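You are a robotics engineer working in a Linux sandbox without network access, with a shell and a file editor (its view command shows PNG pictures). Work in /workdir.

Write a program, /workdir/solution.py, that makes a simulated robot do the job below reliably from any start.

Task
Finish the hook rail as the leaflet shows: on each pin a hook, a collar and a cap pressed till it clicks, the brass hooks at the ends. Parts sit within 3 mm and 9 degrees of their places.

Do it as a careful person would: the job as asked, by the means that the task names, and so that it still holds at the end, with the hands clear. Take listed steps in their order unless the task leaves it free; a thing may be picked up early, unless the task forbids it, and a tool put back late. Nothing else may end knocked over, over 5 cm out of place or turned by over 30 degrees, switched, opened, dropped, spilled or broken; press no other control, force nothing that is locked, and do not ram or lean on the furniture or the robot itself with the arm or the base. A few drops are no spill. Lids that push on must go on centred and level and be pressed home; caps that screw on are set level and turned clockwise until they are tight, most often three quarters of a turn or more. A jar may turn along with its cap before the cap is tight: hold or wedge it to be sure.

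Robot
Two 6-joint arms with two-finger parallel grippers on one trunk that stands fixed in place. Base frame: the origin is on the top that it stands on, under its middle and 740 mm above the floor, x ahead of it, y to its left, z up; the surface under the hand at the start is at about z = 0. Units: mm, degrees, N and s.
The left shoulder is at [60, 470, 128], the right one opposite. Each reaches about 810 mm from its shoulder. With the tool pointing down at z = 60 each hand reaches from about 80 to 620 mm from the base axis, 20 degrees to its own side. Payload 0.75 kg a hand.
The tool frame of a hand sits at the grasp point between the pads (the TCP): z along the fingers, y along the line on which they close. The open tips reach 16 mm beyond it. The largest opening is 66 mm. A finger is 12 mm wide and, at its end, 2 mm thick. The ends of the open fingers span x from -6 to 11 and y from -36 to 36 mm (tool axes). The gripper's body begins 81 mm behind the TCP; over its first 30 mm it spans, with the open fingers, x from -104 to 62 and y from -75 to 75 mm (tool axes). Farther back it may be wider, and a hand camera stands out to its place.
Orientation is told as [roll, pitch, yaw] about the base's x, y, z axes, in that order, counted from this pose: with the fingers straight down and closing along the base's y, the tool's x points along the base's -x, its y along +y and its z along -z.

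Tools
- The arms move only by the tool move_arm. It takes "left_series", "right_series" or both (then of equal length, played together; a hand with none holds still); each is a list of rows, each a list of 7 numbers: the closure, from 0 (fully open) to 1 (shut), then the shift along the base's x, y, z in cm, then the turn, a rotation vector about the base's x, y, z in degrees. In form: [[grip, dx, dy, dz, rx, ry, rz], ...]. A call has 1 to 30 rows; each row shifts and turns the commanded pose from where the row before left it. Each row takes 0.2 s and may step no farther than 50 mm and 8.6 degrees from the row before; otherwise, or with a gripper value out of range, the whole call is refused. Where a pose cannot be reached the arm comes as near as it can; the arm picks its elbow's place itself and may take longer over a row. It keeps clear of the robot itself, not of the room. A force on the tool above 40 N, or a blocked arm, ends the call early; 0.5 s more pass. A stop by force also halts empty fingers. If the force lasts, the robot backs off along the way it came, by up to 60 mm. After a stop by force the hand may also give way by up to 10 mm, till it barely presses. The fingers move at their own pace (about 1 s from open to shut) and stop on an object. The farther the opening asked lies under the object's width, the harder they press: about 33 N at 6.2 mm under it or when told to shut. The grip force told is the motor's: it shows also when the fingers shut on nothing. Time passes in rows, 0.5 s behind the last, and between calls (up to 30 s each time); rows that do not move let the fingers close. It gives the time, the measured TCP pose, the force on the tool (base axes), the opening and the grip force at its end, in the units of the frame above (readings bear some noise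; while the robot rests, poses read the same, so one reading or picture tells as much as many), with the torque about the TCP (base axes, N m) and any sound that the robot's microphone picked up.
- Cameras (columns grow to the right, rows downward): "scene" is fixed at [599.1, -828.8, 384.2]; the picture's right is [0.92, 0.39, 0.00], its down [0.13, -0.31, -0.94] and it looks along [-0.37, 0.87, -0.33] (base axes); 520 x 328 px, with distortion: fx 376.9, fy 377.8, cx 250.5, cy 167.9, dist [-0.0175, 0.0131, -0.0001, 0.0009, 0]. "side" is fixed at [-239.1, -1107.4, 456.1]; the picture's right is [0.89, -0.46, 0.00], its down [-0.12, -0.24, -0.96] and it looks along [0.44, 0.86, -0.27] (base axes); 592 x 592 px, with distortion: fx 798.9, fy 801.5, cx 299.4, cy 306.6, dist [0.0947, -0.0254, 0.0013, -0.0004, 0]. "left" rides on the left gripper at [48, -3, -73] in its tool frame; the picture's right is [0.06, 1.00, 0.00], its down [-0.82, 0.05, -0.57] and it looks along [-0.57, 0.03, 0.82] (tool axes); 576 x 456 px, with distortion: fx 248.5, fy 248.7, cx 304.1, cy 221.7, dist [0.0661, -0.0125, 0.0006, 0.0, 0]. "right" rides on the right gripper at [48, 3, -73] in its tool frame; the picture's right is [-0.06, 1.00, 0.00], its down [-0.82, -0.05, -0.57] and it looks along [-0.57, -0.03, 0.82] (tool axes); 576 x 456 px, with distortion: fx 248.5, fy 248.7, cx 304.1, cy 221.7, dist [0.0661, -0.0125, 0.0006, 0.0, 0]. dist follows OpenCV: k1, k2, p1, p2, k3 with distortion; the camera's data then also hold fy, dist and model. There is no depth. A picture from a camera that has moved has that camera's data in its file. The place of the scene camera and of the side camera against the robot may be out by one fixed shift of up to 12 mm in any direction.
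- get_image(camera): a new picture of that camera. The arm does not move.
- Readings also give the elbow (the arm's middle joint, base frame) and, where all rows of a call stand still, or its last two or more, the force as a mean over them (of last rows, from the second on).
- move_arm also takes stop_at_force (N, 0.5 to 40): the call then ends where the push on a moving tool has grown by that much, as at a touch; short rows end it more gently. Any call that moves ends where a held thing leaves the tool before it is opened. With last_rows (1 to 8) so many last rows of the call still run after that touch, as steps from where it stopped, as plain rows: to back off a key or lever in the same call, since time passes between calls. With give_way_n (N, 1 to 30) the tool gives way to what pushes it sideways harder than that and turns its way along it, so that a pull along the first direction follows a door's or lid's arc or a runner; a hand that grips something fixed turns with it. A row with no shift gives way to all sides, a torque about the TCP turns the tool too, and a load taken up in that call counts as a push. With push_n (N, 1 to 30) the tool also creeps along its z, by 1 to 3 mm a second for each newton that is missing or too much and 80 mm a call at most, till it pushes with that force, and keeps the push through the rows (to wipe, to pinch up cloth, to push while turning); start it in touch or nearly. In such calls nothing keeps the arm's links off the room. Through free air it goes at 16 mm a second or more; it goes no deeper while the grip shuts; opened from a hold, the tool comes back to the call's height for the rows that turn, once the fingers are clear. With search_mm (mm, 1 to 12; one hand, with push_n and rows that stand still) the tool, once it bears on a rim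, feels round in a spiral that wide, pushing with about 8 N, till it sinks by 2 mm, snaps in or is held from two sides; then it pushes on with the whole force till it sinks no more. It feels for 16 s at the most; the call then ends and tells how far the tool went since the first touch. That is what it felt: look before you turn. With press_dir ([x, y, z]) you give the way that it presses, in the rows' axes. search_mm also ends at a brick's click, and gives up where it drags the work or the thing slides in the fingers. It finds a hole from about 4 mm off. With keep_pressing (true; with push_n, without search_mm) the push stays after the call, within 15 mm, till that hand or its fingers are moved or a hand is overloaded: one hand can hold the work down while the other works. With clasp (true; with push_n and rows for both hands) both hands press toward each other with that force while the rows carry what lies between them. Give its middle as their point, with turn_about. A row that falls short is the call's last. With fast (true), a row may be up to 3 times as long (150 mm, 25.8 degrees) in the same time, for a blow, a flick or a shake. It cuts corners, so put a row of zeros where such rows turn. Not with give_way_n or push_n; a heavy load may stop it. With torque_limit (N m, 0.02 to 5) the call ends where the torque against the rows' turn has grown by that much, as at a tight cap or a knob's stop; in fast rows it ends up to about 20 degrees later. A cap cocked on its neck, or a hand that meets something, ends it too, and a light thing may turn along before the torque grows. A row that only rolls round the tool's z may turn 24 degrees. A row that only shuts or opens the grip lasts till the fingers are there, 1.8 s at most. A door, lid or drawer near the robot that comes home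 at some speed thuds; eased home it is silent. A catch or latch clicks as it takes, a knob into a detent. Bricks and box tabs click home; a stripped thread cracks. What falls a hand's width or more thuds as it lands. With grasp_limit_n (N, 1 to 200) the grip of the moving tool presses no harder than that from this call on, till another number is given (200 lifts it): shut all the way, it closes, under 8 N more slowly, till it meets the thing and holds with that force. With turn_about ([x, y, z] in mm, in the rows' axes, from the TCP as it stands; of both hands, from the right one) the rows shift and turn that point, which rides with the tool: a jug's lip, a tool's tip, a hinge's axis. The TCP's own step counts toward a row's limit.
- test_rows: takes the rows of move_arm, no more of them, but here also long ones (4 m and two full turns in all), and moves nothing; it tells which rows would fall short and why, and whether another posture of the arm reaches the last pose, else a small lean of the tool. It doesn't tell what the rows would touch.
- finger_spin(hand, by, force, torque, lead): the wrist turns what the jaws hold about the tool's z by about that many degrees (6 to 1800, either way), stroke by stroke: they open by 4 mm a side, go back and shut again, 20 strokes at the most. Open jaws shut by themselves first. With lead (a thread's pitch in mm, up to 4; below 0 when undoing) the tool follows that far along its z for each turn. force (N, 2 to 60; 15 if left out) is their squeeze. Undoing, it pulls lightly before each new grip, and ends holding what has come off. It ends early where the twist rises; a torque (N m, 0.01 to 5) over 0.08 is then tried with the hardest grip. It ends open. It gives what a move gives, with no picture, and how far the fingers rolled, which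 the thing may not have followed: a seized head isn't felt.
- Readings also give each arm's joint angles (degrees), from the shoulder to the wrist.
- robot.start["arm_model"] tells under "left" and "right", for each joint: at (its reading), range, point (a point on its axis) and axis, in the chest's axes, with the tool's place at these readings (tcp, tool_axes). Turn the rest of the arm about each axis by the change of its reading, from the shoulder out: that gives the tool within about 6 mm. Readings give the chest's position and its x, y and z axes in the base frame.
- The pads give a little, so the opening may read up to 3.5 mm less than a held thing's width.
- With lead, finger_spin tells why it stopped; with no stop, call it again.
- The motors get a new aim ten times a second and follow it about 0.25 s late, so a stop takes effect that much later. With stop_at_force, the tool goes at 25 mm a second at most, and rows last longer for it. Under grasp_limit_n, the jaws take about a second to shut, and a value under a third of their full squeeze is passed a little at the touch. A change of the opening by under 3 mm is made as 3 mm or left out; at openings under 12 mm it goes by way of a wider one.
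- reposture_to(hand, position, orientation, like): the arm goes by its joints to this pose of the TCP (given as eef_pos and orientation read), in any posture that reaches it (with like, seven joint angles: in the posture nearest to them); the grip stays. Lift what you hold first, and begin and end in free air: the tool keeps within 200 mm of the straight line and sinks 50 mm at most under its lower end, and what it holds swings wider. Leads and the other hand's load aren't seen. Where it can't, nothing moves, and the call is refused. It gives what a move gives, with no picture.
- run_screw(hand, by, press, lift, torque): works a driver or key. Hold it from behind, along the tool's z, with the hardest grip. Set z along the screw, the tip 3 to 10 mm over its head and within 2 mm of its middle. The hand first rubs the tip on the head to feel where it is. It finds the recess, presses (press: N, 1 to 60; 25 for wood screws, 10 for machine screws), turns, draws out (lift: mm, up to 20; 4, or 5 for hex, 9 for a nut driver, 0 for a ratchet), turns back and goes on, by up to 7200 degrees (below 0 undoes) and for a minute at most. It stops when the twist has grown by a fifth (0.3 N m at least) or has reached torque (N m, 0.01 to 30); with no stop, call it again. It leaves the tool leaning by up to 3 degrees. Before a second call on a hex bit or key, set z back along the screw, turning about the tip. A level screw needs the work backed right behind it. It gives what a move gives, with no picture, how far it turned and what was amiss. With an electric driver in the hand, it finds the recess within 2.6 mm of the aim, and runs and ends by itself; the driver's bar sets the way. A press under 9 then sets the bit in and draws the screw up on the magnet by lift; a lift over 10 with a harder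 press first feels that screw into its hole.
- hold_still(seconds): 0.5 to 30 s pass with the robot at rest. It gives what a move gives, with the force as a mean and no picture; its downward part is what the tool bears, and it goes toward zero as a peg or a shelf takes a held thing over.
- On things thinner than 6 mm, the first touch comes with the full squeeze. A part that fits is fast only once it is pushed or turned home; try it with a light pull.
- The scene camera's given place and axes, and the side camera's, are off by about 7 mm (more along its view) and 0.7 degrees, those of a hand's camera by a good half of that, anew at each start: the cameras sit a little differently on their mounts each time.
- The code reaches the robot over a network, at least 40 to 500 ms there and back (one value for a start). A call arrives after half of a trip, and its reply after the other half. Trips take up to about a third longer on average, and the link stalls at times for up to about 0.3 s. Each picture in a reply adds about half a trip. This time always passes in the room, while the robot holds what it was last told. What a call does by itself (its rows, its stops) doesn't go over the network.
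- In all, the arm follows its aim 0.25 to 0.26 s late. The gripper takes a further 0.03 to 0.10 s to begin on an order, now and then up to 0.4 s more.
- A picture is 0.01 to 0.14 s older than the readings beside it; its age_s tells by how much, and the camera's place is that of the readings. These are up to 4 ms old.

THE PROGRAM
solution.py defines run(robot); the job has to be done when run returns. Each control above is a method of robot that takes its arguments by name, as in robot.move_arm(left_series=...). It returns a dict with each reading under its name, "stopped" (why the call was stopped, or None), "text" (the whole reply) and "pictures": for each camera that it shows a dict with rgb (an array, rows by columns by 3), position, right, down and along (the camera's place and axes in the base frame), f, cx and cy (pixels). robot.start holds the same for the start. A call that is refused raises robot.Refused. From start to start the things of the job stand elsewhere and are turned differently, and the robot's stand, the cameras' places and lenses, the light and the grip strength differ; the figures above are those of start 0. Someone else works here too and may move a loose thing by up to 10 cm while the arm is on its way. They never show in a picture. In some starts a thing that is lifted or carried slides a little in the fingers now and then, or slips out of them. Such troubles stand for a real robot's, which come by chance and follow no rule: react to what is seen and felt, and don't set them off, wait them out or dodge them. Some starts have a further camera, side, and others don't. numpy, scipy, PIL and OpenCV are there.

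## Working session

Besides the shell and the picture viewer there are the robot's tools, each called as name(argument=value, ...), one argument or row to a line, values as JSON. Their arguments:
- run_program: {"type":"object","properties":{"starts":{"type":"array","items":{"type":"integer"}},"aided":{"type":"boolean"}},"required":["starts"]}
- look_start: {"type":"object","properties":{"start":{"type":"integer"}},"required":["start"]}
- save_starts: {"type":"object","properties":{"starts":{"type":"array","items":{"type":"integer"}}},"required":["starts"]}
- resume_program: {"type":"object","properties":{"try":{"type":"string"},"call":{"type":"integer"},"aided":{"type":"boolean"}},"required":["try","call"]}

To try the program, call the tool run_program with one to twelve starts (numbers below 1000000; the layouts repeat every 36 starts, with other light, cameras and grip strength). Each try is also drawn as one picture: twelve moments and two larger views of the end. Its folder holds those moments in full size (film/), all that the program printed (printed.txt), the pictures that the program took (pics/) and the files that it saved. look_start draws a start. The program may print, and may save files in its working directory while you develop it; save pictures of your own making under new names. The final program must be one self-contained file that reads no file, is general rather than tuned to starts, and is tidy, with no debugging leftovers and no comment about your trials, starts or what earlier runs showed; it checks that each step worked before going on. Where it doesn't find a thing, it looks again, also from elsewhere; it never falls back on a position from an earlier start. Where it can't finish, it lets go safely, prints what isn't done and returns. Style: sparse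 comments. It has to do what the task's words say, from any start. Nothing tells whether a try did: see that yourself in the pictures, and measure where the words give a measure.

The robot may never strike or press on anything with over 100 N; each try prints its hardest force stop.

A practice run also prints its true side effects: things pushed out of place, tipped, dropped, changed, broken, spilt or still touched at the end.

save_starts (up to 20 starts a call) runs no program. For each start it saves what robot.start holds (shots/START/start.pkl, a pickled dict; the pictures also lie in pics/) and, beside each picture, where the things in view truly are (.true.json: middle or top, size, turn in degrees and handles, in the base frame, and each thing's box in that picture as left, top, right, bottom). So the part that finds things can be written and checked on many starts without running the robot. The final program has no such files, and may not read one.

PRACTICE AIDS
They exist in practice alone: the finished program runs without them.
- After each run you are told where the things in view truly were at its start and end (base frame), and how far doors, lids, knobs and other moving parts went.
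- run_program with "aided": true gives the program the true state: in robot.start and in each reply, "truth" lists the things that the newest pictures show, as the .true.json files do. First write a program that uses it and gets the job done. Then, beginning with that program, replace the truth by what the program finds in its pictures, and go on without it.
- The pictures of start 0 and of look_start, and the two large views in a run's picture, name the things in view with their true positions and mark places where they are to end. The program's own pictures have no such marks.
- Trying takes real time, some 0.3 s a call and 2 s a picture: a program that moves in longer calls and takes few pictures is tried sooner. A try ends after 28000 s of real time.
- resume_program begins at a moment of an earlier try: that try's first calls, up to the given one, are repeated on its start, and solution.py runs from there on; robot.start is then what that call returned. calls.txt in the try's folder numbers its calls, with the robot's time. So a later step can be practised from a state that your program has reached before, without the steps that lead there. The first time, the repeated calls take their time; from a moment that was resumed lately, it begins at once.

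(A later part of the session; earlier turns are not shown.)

```bash
cd /workdir; cat src/h_job.py
```

```text
class Job:
    STEPS = ([(BRASS, 4), (BRASS, 0)] + [(STEEL, pin) for pin in (3, 2, 1)]
             + [(shape, pin) for shape in (COLLAR, CAP) for pin in range(5)])
    SIGN = {"left": 1, "right": -1}

    def __init__(self, robot):
        chest, model = np.round(robot.start["chest position"]), robot.start["arm_model"]
        self.calibration = Calibration({side: Chain(chest + model[side]["point"][1]) for side in self.SIGN})
        self.arms = [Arm(robot, side, self.calibration) for side in self.SIGN]
        self.arm = self.bench = self.load = None
        self.fitted = [[] for _ in PINS]
        self.random = np.random.default_rng(0)

    def on_pin(self, pin, height):
        return self.calibration.rail() @ Pose([*PINS[pin, :2], height])

    def fixtures(self):
        rail = self.calibration.rail()
        posts = [Part(shape, rail @ Pose([*place[:2], 0])) for shape, places in ((PIN, PINS), (STUD, STUDS))
                 for place in places]
        return posts + [Part(shape, self.on_pin(pin, shape.seat))
                        for pin, shapes in enumerate(self.fitted) for shape in shapes]

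    def room(self, without=None):
        loose = [part for part in self.bench.parts if part.rank > 0.33 and not (without and part.overlaps(without))]
        return Room(self.bench, self.fixtures() + loose)

    def home(self, arm):
        return hand_down([260, 400 * self.SIGN[arm.side], 230])

    def use(self, arm):
        if self.arm not in (arm, None):
            self.travel(self.home(self.arm))
        self.arm = arm

    def travel(self, goal):
        arm = self.arm
        hooks_about = not all(self.fitted)
        load = self.load.points if self.load else np.zeros((0, 3))
        across = self.room().route(arm, goal, load, 85 if hooks_about else 48)
        path = [arm.q]
        for pose, step in [(across[0], 18.0)] + [(pose, 35.0) for pose in across] + [(across[-1], 35.0), (goal, 18.0)]:
            path += arm.line(path[-1], arm.joints(pose), step)
        arm.follow(path[1:])
        for _ in range(2):
            miss = goal.minus(arm.pose)
            if np.linalg.norm(miss[:3]) < 7 and np.linalg.norm(miss[3:]) < 0.07:
                return
            arm.go(goal, step=15.0)
        raise Trouble("the arm did not get to its place")

    def calibrate(self):
        left, right = self.arms
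        right.go(self.home(right))
        for place in ([300, 60, 280], [290, 200, 280], [380, 130, 250], [240, 20, 250]):
            left.go(hand_down(place))
            if find_rail(self.calibration, left.look()):
                break
        else:
            raise Trouble("the rail was not found")
        for arm in self.arms:
            sign, seen = self.SIGN[arm.side], 0
            for _ in range(2):
                x, y = self.calibration.x[-3:-1] * [1, sign]
                end, middle = max(y + 160, 40), max(y + 80, 30)
                for ahead, aside, z, yaw, gap in ((10, end, 200, 0, 66), (20, middle, 105, 0, 66),
                                                  (-10, end, 115, -70, 46), (-20, end, 100, -180, 33),
                                                  (-5, middle, 105, -180, 16)):
                    arm.closure = 1 - gap / Arm.OPEN
                    arm.go(hand_down([x + ahead, sign * aside, z], np.radians(sign * yaw)))
                    view = arm.look()
                    seen += sight_rail(self.calibration, view, np.r_[PINS, STUDS])
                    if gap < 40:
                        sight_fingers(self.calibration, view)
                arm.go(arm.pose.shifted(40 * UP), self.home(arm))
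                trace("calibrated", arm.side, seen, self.calibration.x[-3:])
                if seen >= 15:
                    break
            else:
                raise Trouble("the rail's pins were not found")
        self.bench = Bench(self.calibration.rail(), [arm.chain.shoulder for arm in self.arms])

    def look_round(self):
        view = self.arm.look()
        self.bench.note(self.calibration, view, self.fixtures())
        return view

    def survey(self, places, enough=lambda: False, yaw=0.0):
        """Looks down on these places of the bench until enough has been seen."""
        for place in places:
            if enough():
                break
            arm = self.arms[int(place[1] < 0)]
            pose = hand_down([*place[:2], 170], yaw)
            pose = leaned(arm, pose.shifted(-15 * pose.R[:, 0]))
            if pose and self.room().tightness(pose.R, pose.p, Arm.OPEN, Arm.OPEN)[0] < np.inf:
                self.use(arm)
                arm.closure = 0.0
                self.travel(pose)
                self.look_round()

    def stations(self, sides, ahead=(0, -140, 130)):
        rows = [[(x, y, 0) for x in (ahead if k % 2 == 0 else ahead[::-1])] for k, y in enumerate(sides)]
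        return self.bench.frame(np.vstack(rows))

    def count(self, shape):
        return sum(part.shape is shape and part.rank > 0.5 for part in self.bench.parts)

    def search(self, shape, middle):
        """Looks for a part that has gone from this place, in widening circles."""
        had = self.count(shape)
        places = [middle + [dx, dy, 0] for dx, dy in ((0, 0), (-110, 0), (110, 0), (0, 150), (0, -150))]
        self.survey(places, lambda: self.count(shape) > had)

    def servers(self, shape, pin):
        """The arms that can bring this part to this pin, the nearer one first."""
        pose = self.on_pin(pin, shape.seat) @ shape.hold
        arms = sorted(self.arms, key=lambda arm: np.linalg.norm(arm.chain.shoulder - pose.p))
        return arms[:1] + [arm for arm in arms[1:] if reaches(arm, pose, 80.0)]

    def inspect(self, hint, servers):
        """Has a close look at a part; gives it as it is, with the views of it, or None."""
        below = hand_down([*hint.middle[:2], hint.middle[2] + 10], np.pi)
        arms = [arm for arm in servers if reaches(arm, below, 80.0)]
        arms += sorted((arm for arm in self.arms if arm not in arms and leaned(arm, below)),
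                       key=lambda arm: np.linalg.norm(arm.chain.shoulder - below.p))
        part, views = None, []
        for extra in (20, 0, 0) if arms else ():
            self.use(arms[hint.failures // 2 % len(arms)])
            room, known = self.room(), part or hint
            heights = known.points[:, 2].max() + extra + np.array([45, 70, 110])
            poses = (room.viewpoint(self.arm, known.middle, height, views) for height in heights)
            pose = next(filter(None, poses), None)
            if pose is None:
                break
            self.arm.closure = 0.0
            self.travel(pose)
            views.append(self.look_round())
            if gone(known, views[-1]):
                part = None
                break
            known = next((seen for seen in self.bench.parts if seen.overlaps(known)), known)
            part = identify(self.calibration, self.bench, views, known)
            trace("inspect", self.arm.side, len(views), part)
            if part.rank > (0.42 if len(views) > 1 else 0.68 if part.pose.R[2, 2] > 0.98 else 9):
                break
        self.bench.parts = [other for other in self.bench.parts if not other.overlaps(hint)]
        if part is None or part.rank < 0.3:
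            return None, views
        part.failures, part.checked = hint.failures, True
        self.bench.enter(part)
        return part, views

    def find(self, shape, pin):
        """Finds a loose part of this kind and leaves the hand over it."""
        place = self.on_pin(pin, 0).p

        def order(part):
            return part.shape is not shape, part.failures, part.rank < 0.5, np.linalg.norm(part.middle - place)

        def likely():
            return [part for part in self.bench.parts if part.shape is shape
                    or shape is not BRASS and part.shape is not BRASS and not part.checked and part.score < 0.75]

        for yaw in (np.pi / 2, -np.pi / 2, None):
            for _ in range(12):
                hint = min(likely(), key=order, default=None)
                if hint is None:
                    break
                part, views = self.inspect(hint, self.servers(shape, pin))
                if part and part.shape is shape:
                    return part, views
                if part is None and hint.rank > 0.5:
                    self.search(hint.shape, hint.middle)
            if yaw is not None:
                sign = 1 if isinstance(shape, Hook) else -1
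                places = self.stations(sign * np.array([520, 380, 240, 100, -40, -180, -320, -460]), (-220, 0, 200))
                self.survey(places, lambda: self.count(shape), yaw * sign)
        raise LookupError(shape.name)

    def fetch(self, shape, pin):
        part, views = self.find(shape, pin)
        room, arm, servers = self.room(part), self.arm, self.servers(shape, pin)
        part.failures += 1
        grasps = room.plain_grasps(arm, part) if part.failures < 3 else []
        grasp = grasps[0] if grasps else room.restaging(
            arm, part, servers[0], lambda: 0.4 * (part.failures - 1) * self.random.random())
        if grasp is None:
            raise Trouble("there is no room to grasp a " + shape.name)
        trace("grasp", bool(grasps), grasp)
        arm.closure = 1 - grasp.opening / Arm.OPEN
        self.bench.parts.remove(part)
        try:
            self.pick(part, grasp, views)
        finally:
            if not self.load:
                self.bench.enter(part)

    def pick(self, part, grasp, views):
        arm = self.arm
        self.bench.parts.append(part)
        try:
            self.travel(grasp.pose.shifted(22 * UP))
        finally:
            self.bench.parts.remove(part)
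        view = arm.look()
        self.bench.study(view)
        level = abs(part.pose.R[2]).max() > 0.985
        seen = rate(self.calibration, part.shape, views + [view], part.pose, not level)
        trace("hover", seen, seen.shares, seen.pose.minus(part.pose))
        if seen.shares[-1] < 0.4 * part.score or np.linalg.norm(seen.middle - part.middle) > 10:
            raise Trouble("the part is not where it was")
        change = seen.pose @ part.pose.inv()
        R = about(2, turn_vector(change.R)[2]) @ grasp.pose.R
        goal = Pose(change(grasp.pose(grasp.point)) - R @ grasp.point, R)
        arm.go(goal.shifted(6 * UP), step=10.0)
        arm.ease(goal, grasp.point)
        arm.trim(goal, grasp.point, within=0.7)
        miss = arm.pose(grasp.point) - goal(grasp.point)
        if np.abs(miss).max() > 2.5:
            raise Trouble("the fingers did not get down to the part")
        grasp.held = grasp.held.shifted(-(miss @ R) * [1, 0, 1])
        arm.grip(0.0)
        trace("shut", miss, arm.gap, grasp.width)
        if not -4 < arm.gap - grasp.width < 2.5:
            arm.grip(grasp.opening)
            raise Trouble("the fingers did not close on the part")
        self.load = grasp
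        arm.go(goal.shifted(20 * UP), step=8.0)

    def weigh(self, view):
        """Sees how the part sits in the fingers, and hides it in the view."""
        load, camera = self.load, view.pose
        view.pose = view.mount
        poses, shares, _ = align(load.shape, [view], load.held, np.diag(np.r_[1.2, 0.6, 0.7, 0.02, 0.03, 0.03] ** 2))
        best = shares[0] + 0.12, poses[0]
        wide = np.diag(np.r_[2.0, 0.6, 3.0, 0.02, 0.1, 0.03] ** 2)
        starts = [(x, 0, z, 0, pitch, 0) for x in (-3, 0, 3) for z in (0, 4) for pitch in (-0.17, 0, 0.17)]
        for start in starts if shares[0] < 0.8 else ():
            poses, found, _ = align(load.shape, [view], moved(load.shape, load.held, np.array(start)), wide)
            best = max(best, (found[0] - 0.01 * np.linalg.norm(poses[0].minus(load.held)[:3]), poses[0]),
                       key=lambda option: option[0])
        trace("weigh", shares, best[0], best[1].minus(load.held) * np.r_[1, 1, 1, 57, 57, 57])
        if best[0] > 0.35:
            load.held = best[1]
        load.shape.paint(view.hidden, view, load.held, 1, 3.0)
        view.pose = camera
        return best[0] > 0.35

    def put_down(self, taker):
        arm, load = self.arm, self.load
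        for look in (True, False):
            room = self.room()
            pose = room.release(arm, load, taker, room.spots(taker))[1]
            if pose is None:
                raise Trouble("there is no room to set the part down")
            if look or np.linalg.norm(pose.minus(arm.pose)[[0, 1, 5]] * [1, 1, 50]) > 20:
                self.travel(pose.shifted(50 * UP))
            if look:
                view = arm.look()
                self.weigh(view)
                self.bench.note(self.calibration, view, self.fixtures())
        arm.go(pose.shifted(5 * UP), step=10.0)
        arm.ease(pose.shifted(-0.5 * UP), load.point, free=False)
        if arm.pose(load.point)[2] > pose(load.point)[2] + 1:
            arm.ease(pose.shifted(-0.5 * UP), load.point, free=False)
        trace("put", arm.pose(load.point) - pose(load.point), Part(load.shape, arm.pose @ load.held))
        self.let_go()
        self.bench.enter(Part(load.shape, arm.pose @ load.held, 0.6))
        arm.go(arm.pose.shifted(45 * UP), step=10.0)

    def let_go(self):
        self.arm.relax()
        opening, self.load = self.load.opening, None
        self.arm.grip(opening)

    def sight(self, view, skipped=None):
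        """Finds the rail anew by what is on it; gives how well the top part on each pin shows."""
        self.calibration.loosen_rail(0.5, 0.003)
        marks, known, shares = [], [], {}
        for pin, shapes in enumerate(self.fitted):
            if pin == skipped or not shapes:
                marks += [PINS[pin], STUDS[pin]] * (pin != skipped)
                continue
            shape, pose = shapes[-1], self.on_pin(pin, shapes[-1].seat)
            if np.linalg.norm((pose.p - view.pose.p)[:2]) < 140:
                spread = self.calibration.apparent([view], pose.p, np.r_[1.5, 1.5, 0.5, 0.01, 0.01, 0.04])
                (seen,), (shares[pin],), _ = align(shape, [view], pose, spread)
                trace("  pin", pin, shape.name, shares[pin], seen.minus(pose) * np.r_[1, 1, 1, 57, 57, 57])
                if shares[pin] > 0.4:
                    known.append([*PINS[pin, :2], shape.seat + shape.crown, *view.project(seen(shape.crown * UP))])
        used = sight_rail(self.calibration, view, np.reshape(marks, (-1, 3)), known)
        trace("sight", used, self.calibration.x[-3:] * [1, 1, 57])
        return shares

    def mounting(self, pin, height):
        """The tool's pose that holds the load over a pin at this height."""
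        shape, held = self.load.shape, self.load.held
        if isinstance(shape, Round):
            held = Pose(held.p, turn(np.cross(-UP, held.R[:, 2])) @ shape.hold.R)
        return self.on_pin(pin, height) @ held.inv()

    def can_mount(self, pin):
        load = self.load
        off = load.held.minus(load.shape.hold.inv())
        lean = np.linalg.norm(load.held.R[:, 2] + UP if isinstance(load.shape, Round) else off[3:])
        return (self.arm in self.servers(load.shape, pin) and load.failures < 2 and lean < 0.2
                and np.abs(off[:3]).max() < 4.5 and off[2] > -2.2
                and reaches(self.arm, self.mounting(pin, load.shape.seat), 30.0))

    def mount(self, pin):
        arm, load, shape = self.arm, self.load, self.load.shape
        self.travel(self.mounting(pin, 32))
        view = arm.look()
        if not (self.weigh(view) and self.can_mount(pin)):
            load.failures += 2
            raise Trouble("the part has slid in the fingers")
        self.sight(view, pin)
        load.failures += 1
        point, foot = load.held.p, self.on_pin(pin, 0).p
        arm.go(self.mounting(pin, 23), step=5.0)
        entered = arm.feel_down(foot, point, 17.0, 18.8, (0.8, 1.4, 2.0, 2.6))
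        off = (arm.pose(point) - foot) * [1, 1, 0]
        trace("entered", entered, arm.pose(point) - foot)
        if not entered or np.linalg.norm(off) > 4:
            raise Trouble("the part did not go onto its pin")
        rest = shape.seat + (shape is CAP)
        arm.go(self.mounting(pin, rest).shifted(off), step=4.0, free=False)
        seated = arm.feel_down(foot + off, point, rest - 3, rest + 2.2, (0.6, 1.2))
        trace("seated", seated, arm.pose(point) - foot)
        if not seated and shape is not CAP:
            raise Trouble("the part did not go down its pin")
        clicked = shape is not CAP or self.click(point)
        self.let_go()
        self.fitted[pin].append(shape)
        arm.go(arm.pose.shifted(30 * UP), step=8.0)
        if not self.confirm(pin):
            self.fitted[pin].pop()
            self.search(shape, foot)
            raise Trouble("the part is not on its pin")
        return clicked or self.push_home(pin)

    def click(self, point):
        """Presses ever harder till the cap clicks, or the fingers slide on it."""
        arm = self.arm
        q, start, arm.heard = arm.q, arm.pose(point)[2], ""
        for force in (9, 13, 17, 21, 25):
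            arm.press(q, point, force)
            trace("press", force, arm.pose(point)[2] - start, arm.reply[arm.side + "_contact_force"], arm.heard)
            if "snap" in arm.heard or "click" in arm.heard:
                return True
            if arm.pose(point)[2] < start - 4.5:
                break
        return False

    def push_home(self, pin):
        """Presses a cap that stands on its pin with the shut fingertips."""
        arm, point = self.arm, np.array([3.25, 0, 16])
        top = self.on_pin(pin, CAP.seat + CAP.crown + 1)
        goal = top @ Pose(point, CAP.hold.R).inv()
        arm.go(goal.shifted(14 * UP), step=8.0)
        arm.grip(0.0)
        arm.go(goal.shifted(3 * UP), step=4.0)
        arm.trim(goal.shifted(2 * UP), point, within=0.6)
        arm.feel_down(top.p, point, -2.5, 0.0, ())
        clicked = self.click(point)
        arm.relax()
        arm.go(goal.shifted(20 * UP), step=8.0, free=False)
        return clicked

    def confirm(self, pin):
        """Looks, from up to two places, whether the top part of a pin is there."""
        for again in (False, True):
            if again:
                self.arm.closure = 0.0
                self.travel(self.on_pin(pin, 85) @ Pose([-25, 0, 0], CAP.hold.R))
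            if self.sight(self.arm.look()).get(pin, 0) > 0.3:
                return True
        return False

    def recover(self):
        arm, load = self.arm, self.load
        place = arm.pose.p
        lost = load and arm.gap < max(load.width - 4.5, 0.3)
        if lost:
            self.load = None
        elif not load and arm.closure > 0.9:
            arm.grip(30.0)
        up = leaned(arm, arm.pose.shifted(min(max(110 - place[2], 0), 45) * UP))
        arm.go(up or arm.pose, step=10.0, free=False)
        if lost:
            self.search(load.shape, place)

    def fit(self, shape, pin):
        """Brings a part onto a pin; tells whether it is home."""
        troubled = False
        for _ in range(16):
            try:
                if troubled:
                    troubled = False
                    self.recover()
                if not self.load:
                    self.fetch(shape, pin)
                if self.can_mount(pin):
                    return self.mount(pin)
                self.put_down(self.servers(shape, pin)[0])
            except Trouble as trouble:
                trace("TROUBLE", trouble)
                troubled = True
        return False

    def work(self):
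        """Does the steps in their order; gives what is left undone."""
        self.calibrate()
        self.survey(self.stations((230, 430)))
        self.survey(self.stations((-230, -430)))
        trace("survey", *self.bench.parts)
        undone = []
        for shape, pin in self.STEPS:
            trace("=====", shape.name, pin)
            ready = len(self.fitted[pin]) == {COLLAR: 1, CAP: 2}.get(shape, 0)
            try:
                done = ready and self.fit(shape, pin)
            except LookupError:
                done = False
            if not done:
                undone.append(f"{shape.name} on pin {pin + 1}")
        self.travel(self.home(self.arm))
        return undone


def run(robot):
    undone = Job(robot).work()
    print("Not done: " + ", ".join(undone) if undone else "The hook rail is finished.")
```

```bash
cd /workdir; cat src/b_calibration.py src/c_rail.py
```

```text
def sample(image, pixels):
    pixels = np.asarray(pixels, np.float32)
    if not pixels.size:
        return np.zeros(pixels.shape[:-1])
    grid = pixels.reshape(len(pixels), -1, 2)
    return cv2.remap(image, grid, None, cv2.INTER_LINEAR, borderMode=cv2.BORDER_REPLICATE).reshape(pixels.shape[:-1])


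def blur(image, sigma):
    return cv2.GaussianBlur(image, (0, 0), sigma)


def disc(size):
    return cv2.getStructuringElement(cv2.MORPH_ELLIPSE, (size, size))


def fill_hull(mask, pixels, value, border):
    hull = np.round(cv2.convexHull(np.clip(pixels, -2000, 2000).astype(np.float32))).astype(np.int32)
    cv2.fillConvexPoly(mask, hull, value)
    cv2.polylines(mask, [hull], True, value, 2 * int(border) + 1)


def slopes(function, x, steps):
    y = function(x)
    return y, np.array([(function(x + s * e) - y) / s for s, e in zip(steps, np.eye(len(x)))]).T


def fit(misses, x0, information, steps, start=None, rounds=6):
    """Robust Gauss-Newton with a Gaussian prior; misses are in units of their noise."""
    x = x0.copy() if start is None else start.copy()
    for k in range(rounds):
        r, J = slopes(misses, x, steps)
        w = 1 / (1 + (r / 2) ** 2) if k or start is not None else np.ones(len(r))
        normal = information + J.T @ (J * w[:, None])
        step = np.linalg.solve(normal, information @ (x0 - x) - J.T @ (w * r))
        x += step
        if step @ normal @ step < 0.01 and k:
            break
    return x, normal


class View:
    """One picture of a hand camera; pose is where that camera is believed to have been."""

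    def __init__(self, picture, side, q, gap):
        self.side, self.q, self.gap = side, q, gap
        self.rgb = blur(picture["rgb"].astype(np.float32), 0.5)
        self.focal = np.array([picture["f"], picture.get("fy", picture["f"])])
        self.centre = np.array([picture["cx"], picture["cy"]])
        self.dist = np.array(picture.get("dist", np.zeros(5)), float)
        self.size = np.array(self.rgb.shape[1::-1])
        self.light = self.rgb.mean(2)
        R, G, B = self.rgb.transpose(2, 0, 1)
        self.red = (R - G) / (R + G + 20)
        self.warm = (R - B) / (R + B + 20)
        self.yellow = (G - B) / (G + B + 20)
        self.bright = np.log(self.light + 10)
        self.maps = {}
        self.pose = self.mount = self.hidden = self.bench = None

    def project(self, points, pose=None):
        pose = pose or self.pose
        local = (np.asarray(points, float) - pose.p) @ pose.R
        xy = local[..., :2] / np.maximum(local[..., 2:], 1.0)
        r2 = np.minimum((xy ** 2).sum(-1, keepdims=True), 3.0)
        k1, k2, p1, p2, k3 = self.dist
        shear = 2 * xy[..., :1] * xy[..., 1:] * [p1, p2] + (r2 + 2 * xy ** 2) * [p2, p1]
        return (xy * (1 + r2 * (k1 + r2 * (k2 + r2 * k3))) + shear) * self.focal + self.centre

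    def rays(self, pixels):
        pixels = np.asarray(pixels, float)
        seen = (pixels - self.centre) / self.focal
        xy = seen.copy()
        for _ in range(6):
            ray = np.concatenate([xy, np.ones_like(xy[..., :1])], -1)
            xy = xy + seen - (self.project(ray * 100, Pose()) - self.centre) / self.focal
        return unit(ray) @ self.pose.R.T

    def on_level(self, pixels, z):
        rays = self.rays(pixels)
        return self.pose.p + rays * ((z - self.pose.p[2]) / np.minimum(rays[..., 2:], -0.05))

    def shows(self, pixels):
        return ((pixels > 3) & (pixels < self.size - 4)).all(-1) & (sample(self.hidden, pixels) == 0)

    def sees(self, points):
        visible = self.shows(self.project(points))
        if self.bench:
            rise = (BOARD_TOP - points[:, 2:]) / (self.pose.p[2] - points[:, 2:])
            visible &= (rise[:, 0] < 0.02) | (self.bench.floor(points + rise * (self.pose.p - points), -1.0) == 0)
        return visible

    def normals(self, points, along, outward, pose=None):
        pixels = self.project(points, pose)
        across = unit(self.project(points + along, pose) - pixels)[:, ::-1] * [-1, 1]
        facing = ((self.project(points + outward, pose) - pixels) * across).sum(1)
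        return pixels, across * np.sign(facing)[:, None]

    def steps(self, image, pixels, normals, reach, behind=False):
        """Places of a step in the image along each normal, with the levels before and after."""
        s = np.arange(-reach - 3, reach + 3.01, 0.25)
        line = pixels[:, None] + normals[:, None] * s[:, None]
        profile = sample(image, line)
        inner, outer = profile[:, :6].mean(1), profile[:, -6:].mean(1)
        share = (profile - outer[:, None]) / (inner - outer + 1e-6)[:, None]
        offset = s[0] - 0.125 + 0.25 * np.clip(1.6 * share - 0.3, 0, 1).sum(1)
        clean = (np.abs(share - (s < offset[:, None])) * (np.abs(s - offset[:, None]) > 2.5)).max(1)
        usable = (behind | self.shows(line).all(1)) & (clean < 0.4)
        return pixels + normals * offset[:, None], inner, outer, usable


class Calibration:
    """Kalman filter over each arm's joint offsets, flex and camera mount, and the rail's place."""
    ARM = np.r_[np.radians([1.0, 1.0, 1.0, 2.0, 2.0, 3.5, 0.05, 0.05]), 3.0, 3.0, 2.0,
                [3.5] * 3, np.radians([0.5] * 3)]
    SHAKE = np.r_[0.15, 0.15, 0.25, np.radians([0.05] * 3)]

    def __init__(self, chains):
        self.chains = chains
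        n = len(self.ARM)
        self.slots = {"left": np.arange(n), "right": np.arange(n, 2 * n)}
        self.x = np.zeros(2 * n + 3)
        self.P = np.diag(np.r_[self.ARM, self.ARM, 30.0, 30.0, 0.1] ** 2)

    def own(self, side, x=None):
        return (self.x if x is None else x)[self.slots[side]]

    def bias(self, side, q, x=None):
        own = self.own(side, x)
        return own[:6] + np.r_[0, own[6:8], 0, 0, 0] * self.chains[side].weights(q)

    def tool(self, side, q, x=None):
        return self.chains[side].forward(q + self.bias(side, q, x)).shifted(self.own(side, x)[8:11])

    def joints(self, side, pose):
        q = self.chains[side].inverse(pose.shifted(-self.own(side)[8:11]))
        return q - self.bias(side, q - self.bias(side, q))

    def mount(self, side, x=None):
        sign = 1 if side == "left" else -1
        nominal = Pose([47.7, -2.85 * sign, -72.7], about(2, np.pi / 2 - 0.06 * sign) @ about(0, -0.6119))
        return nominal.nudged(self.own(side, x)[11:])

    def rail(self, x=None):
        x = self.x if x is None else x
        return Pose([x[-3], x[-2], RAIL_TOP], about(2, x[-1]))

    def loosen_rail(self, shift, angle):
        self.P[-3:, -3:] += np.diag([shift, shift, angle]) ** 2

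    def place(self, view):
        view.mount = self.mount(view.side)
        view.pose = self.tool(view.side, view.q) @ view.mount
        hide_fingers(view)

    def state(self, view):
        """The part of the state that bears on a view, with that view's own small error added."""
        used = np.r_[self.slots[view.side], -3, -2, -1]
        x0 = np.r_[self.x[used], np.zeros(6)]
        P = block_diag(self.P[np.ix_(used, used)], np.diag(self.SHAKE ** 2))

        def poses(y):
            x = self.x.copy()
            x[used] = y[:-6]
            mount = self.mount(view.side, x)
            return (self.tool(view.side, view.q, x) @ mount).nudged(y[-6:]), mount, self.rail(x)
        return used, x0, P, poses

    def update(self, view, gather, reaches):
        """gather(camera, mount, rail, reach) measures and returns the misses as a function."""
        used, x0, P, poses = self.state(view)
        steps, y = 1e-3 * np.r_[self.ARM, 1, 1, 0.01, self.SHAKE], None
        for reach in reaches:
            misses = gather(*poses(x0 if y is None else y), reach)
            if misses is None:
                return False
            y, normal = fit(lambda z: misses(*poses(z)), x0, np.linalg.inv(P), steps, y)
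        gain = self.P[:, used] @ np.linalg.inv(P[:-6, :-6])
        self.x = self.x + gain @ (y - x0)[:-6]
        self.P = self.P + gain @ (np.linalg.inv(normal) - P)[:-6, :-6] @ gain.T
        self.P = (self.P + self.P.T) / 2
        view.pose, view.mount, _ = poses(y)
        return True

    def apparent(self, views, point, spread):
        """Joint covariance of the poses at which a thing at this point appears in the views."""
        rows = []
        for view in views:
            seen = view.pose.inv() @ Pose(point)
            A = slopes(lambda x: (self.tool(view.side, view.q, x) @ self.mount(view.side, x) @ seen)
                       .minus(Pose(point)), self.x, np.full(len(self.x), 1e-5))[1]
            rows.append(A)
        A, n = np.vstack(rows), len(views)
        return (A @ self.P @ A.T + np.kron(np.ones((n, n)), np.diag(spread ** 2))
                + np.kron(np.eye(n), np.diag((2 * self.SHAKE) ** 2)))


BOARD_TOP, RAIL_TOP = 18.0, 34.0
RAIL_HALF = np.array([23.37, 189.5])
PINS = np.array([[13.3, 80.35 * k, 20.0] for k in range(-2, 3)])
STUDS = PINS + [-20.1, 0, -14.7]


def red_mask(view):
    return ((view.red > 0.2) & (view.rgb[..., 0] > 40)).astype(np.uint8)


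def find_rail(calibration, view):
    """Places the rail roughly, by a red patch of its size."""
    labels, count = ndi.label(cv2.morphologyEx(red_mask(view), cv2.MORPH_OPEN, disc(7)))
    for k in range(1, count + 1):
        points = view.on_level(np.argwhere(labels == k)[::3, ::-1], RAIL_TOP)[:, :2]
        middle, size, angle = cv2.minAreaRect(points.astype(np.float32))
        if size[0] > size[1]:
            size, angle = size[::-1], angle + 90
        if np.all(np.abs(size - 2 * RAIL_HALF) < (25, 50)):
            calibration.x[-3:] = *middle, wrap(np.radians(2 * angle)) / 2
            calibration.loosen_rail(30.0, 0.1)
            ends = PINS[[0, -1]] * [0, 1, 0]
            pixels = view.project(calibration.rail()(ends))

            def misses(camera, mount, rail):
                return (view.project(rail(ends), camera) - pixels).ravel() / 5
            return calibration.update(view, lambda *_: misses, (0,))
    return False


def pin_heads(view):
    """Centres of small grey spots on the red rail."""
    near = cv2.dilate(cv2.morphologyEx(red_mask(view), cv2.MORPH_OPEN, np.ones((9, 9))), np.ones((17, 17)))
    dip = cv2.morphologyEx(view.warm, cv2.MORPH_BLACKHAT, disc(21))
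    labels, _ = ndi.label((dip > 0.12) & (near > 0) & (view.rgb[..., 1] > 35))
    found = []
    for k, (rows, cols) in enumerate(ndi.find_objects(labels), 1):
        box = np.s_[rows.start - 3:rows.stop + 3, cols.start - 3:cols.stop + 3]
        corners = np.array([[cols.start, rows.start], [cols.stop, rows.stop]])
        if np.ptp(corners, axis=0).max() > 24 or not view.shows(corners).all():
            continue
        spot, warm = labels[box] == k, view.warm[box]
        low = np.percentile(warm[spot], 15)
        high = np.percentile(warm[~ndi.binary_dilation(spot, iterations=2)], 30)
        if spot.sum() >= 6 and high - low > 0.12:
            weight = np.clip((0.7 - (warm - low) / (high - low)) / 0.45, 0, 1) * ndi.binary_dilation(spot)
            found.append(corners[0] - 3 + ndi.center_of_mass(weight)[::-1])
    return np.array(found).reshape(-1, 2)


def pair_up(expected, H, P, spots, noise=0.6):
    """Most likely pairing of expected pixels (slopes H, state covariance P) with spots."""
    def grow(pair):
        mean, C = expected.ravel().copy(), H @ P @ H.T
        pairs, score = [], 0.0
        while True:
            blocks = np.array([C[2 * i:2 * i + 2, 2 * i:2 * i + 2] for i in range(len(expected))])
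            blocks += noise ** 2 * np.eye(2)
            d = spots[None] - mean.reshape(-1, 1, 2)
            far = np.einsum("isa,iab,isb->is", d, np.linalg.inv(blocks), d)
            gains = np.where(far < 16, 8 - far / 2 - np.log(np.linalg.det(blocks))[:, None] / 2, -99)
            for i, s in pairs:
                gains[i], gains[:, s] = -99, -99
            i, s = pair if not pairs else np.unravel_index(gains.argmax(), gains.shape)
            if gains[i, s] < (0 if pairs else -9):
                return score, pairs
            pairs.append((i, s))
            score += gains[i, s]
            gain = C[:, 2 * i:2 * i + 2] @ np.linalg.inv(blocks[i])
            mean, C = mean + gain @ d[i, s], C - gain @ C[2 * i:2 * i + 2]
    seeds = np.argwhere(np.linalg.norm(expected[:, None] - spots, axis=2) < 70)
    return max([(0.0, [])] + [grow(tuple(seed)) for seed in seeds])[1]


def rail_edges(view, camera, rail, reach):
    """Points on the rail's outline: places on the rail, pixels and normals."""
    found = []
    for sign in (1, -1):
        outward = np.array([sign, 0.0, 0.0])
        local = outward * RAIL_HALF[0] + np.outer(np.arange(-180, 181, 6.0), [0, 1, 0])
        points = rail(local)
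        if (camera.p - points[0]) @ rail.R @ outward > -3:
            continue
        pixels, normals = view.normals(points, rail.R[:, 1], rail.R @ outward, camera)
        edge, inner, outer, usable = view.steps(view.red, pixels, normals, reach)
        usable &= (inner > 0.22) & (outer < inner - 0.12) & ((points - camera.p) @ camera.R[:, 2] > 30)
        usable &= sample(view.rgb[..., 0], edge + 3 * normals) > 45
        found.append(np.c_[local, edge, normals][usable])
    return np.vstack(found + [np.zeros((0, 7))])


def sight_rail(calibration, view, marks, known=()):
    """Refines the calibration by the rail's edges, its bare marks and other points on it whose
    pixels are known (rows of place and pixel); gives the number of points that were used."""
    _, x0, P, poses = calibration.state(view)
    known = np.reshape(known, (-1, 5))
    noise = np.full(len(known), 1.2)
    if len(marks):
        def pixels(y):
            camera, _, rail = poses(y)
            return view.project(rail(marks), camera).ravel()
        expected, H = slopes(pixels, x0, 1e-2 * np.sqrt(np.diag(P)))
        spots = pin_heads(view)
        pairs = np.array(pair_up(expected.reshape(-1, 2), H, P, spots), int).reshape(-1, 2)
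        known = np.r_[known, np.c_[marks[pairs[:, 0]], spots[pairs[:, 1]]]]
        noise = np.r_[noise, np.full(len(pairs), 0.35)]
        if len(known) < 3 and np.median(np.diag(H @ P @ H.T)) > 6 ** 2:
            return 0

    def gather(camera, mount, rail, reach):
        edges = rail_edges(view, camera, rail, reach) if reach else np.zeros((0, 7))
        blurred = max(0.6, 0.2 * np.sqrt(len(edges)))

        def misses(camera, mount, rail):
            across = ((view.project(rail(edges[:, :3]), camera) - edges[:, 3:5]) * edges[:, 5:]).sum(1)
            off = (view.project(rail(known[:, :3]), camera) - known[:, 3:]) / noise[:, None]
            return np.r_[off.ravel(), across / blurred]
        return misses
    calibration.update(view, gather, (0, 4, 2))
    return len(known)


FINGER = np.array([[15.5, 17.5, -20], [8.14, 2, 16], [8.14, 0, 16], [-1.61, 0, 16], [-14.5, 3.6, -20]])


def finger_outline(gap, sign):
    return (FINGER + [0, gap / 2, 0]) * [1, sign, 1]


def hide_fingers(view):
    mask = np.zeros(view.light.shape, np.uint8)
    for sign in (1, -1):
        a, b, c, d, e = finger_outline(view.gap, sign)
        rim = [b + (a - b) * t for t in (1.25, 1, 0.5, 0)] + [c] + [d + (e - d) * t for t in (0, 0.5, 1, 2)]
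        pixels = view.project(rim, view.mount)
        side = 4 * view.size[0] * sign
        corners = [[pixels[-1, 0], 2 * view.size[1]], [side, 2 * view.size[1]], [side, pixels[0, 1]]]
        cv2.fillPoly(mask, [np.round(np.r_[pixels, corners]).astype(np.int32)], 1)
    mask[int(0.8 * view.size[1]):] = 1
    view.hidden = cv2.dilate(mask, disc(7))


def sight_fingers(calibration, view):
    """Refines the camera's mount by the outline of the fingers."""
    points, along, outward = [], [], []
    for sign in (1, -1):
        a, b, c, d, e = finger_outline(view.gap, sign)
        for first, last, out in ((b, a, [1, 0, 0.5]), (c, d, [0, -sign, 0]), (d, e, [0, -sign, 0])):
            for t in np.linspace(0.2, 0.75, 6):
                points.append(first + t * (last - first))
                along.append(unit(last - first))
                outward.append(out)
    points, along, outward = np.array(points), np.array(along), np.array(outward)

    def gather(camera, mount, rail, reach):
        pixels, normals = view.normals(points, along, outward, mount)
        edge, inner, outer, usable = view.steps(view.light, pixels, normals, reach, behind=True)
        usable &= (inner < 60) & (outer > 1.6 * inner + 10)
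        if usable.sum() < 20:
            return None
        return lambda camera, mount, rail: ((view.project(points, mount) - edge) * normals).sum(1)[usable] / 0.7
    return calibration.update(view, gather, (8, 3, 2))
```

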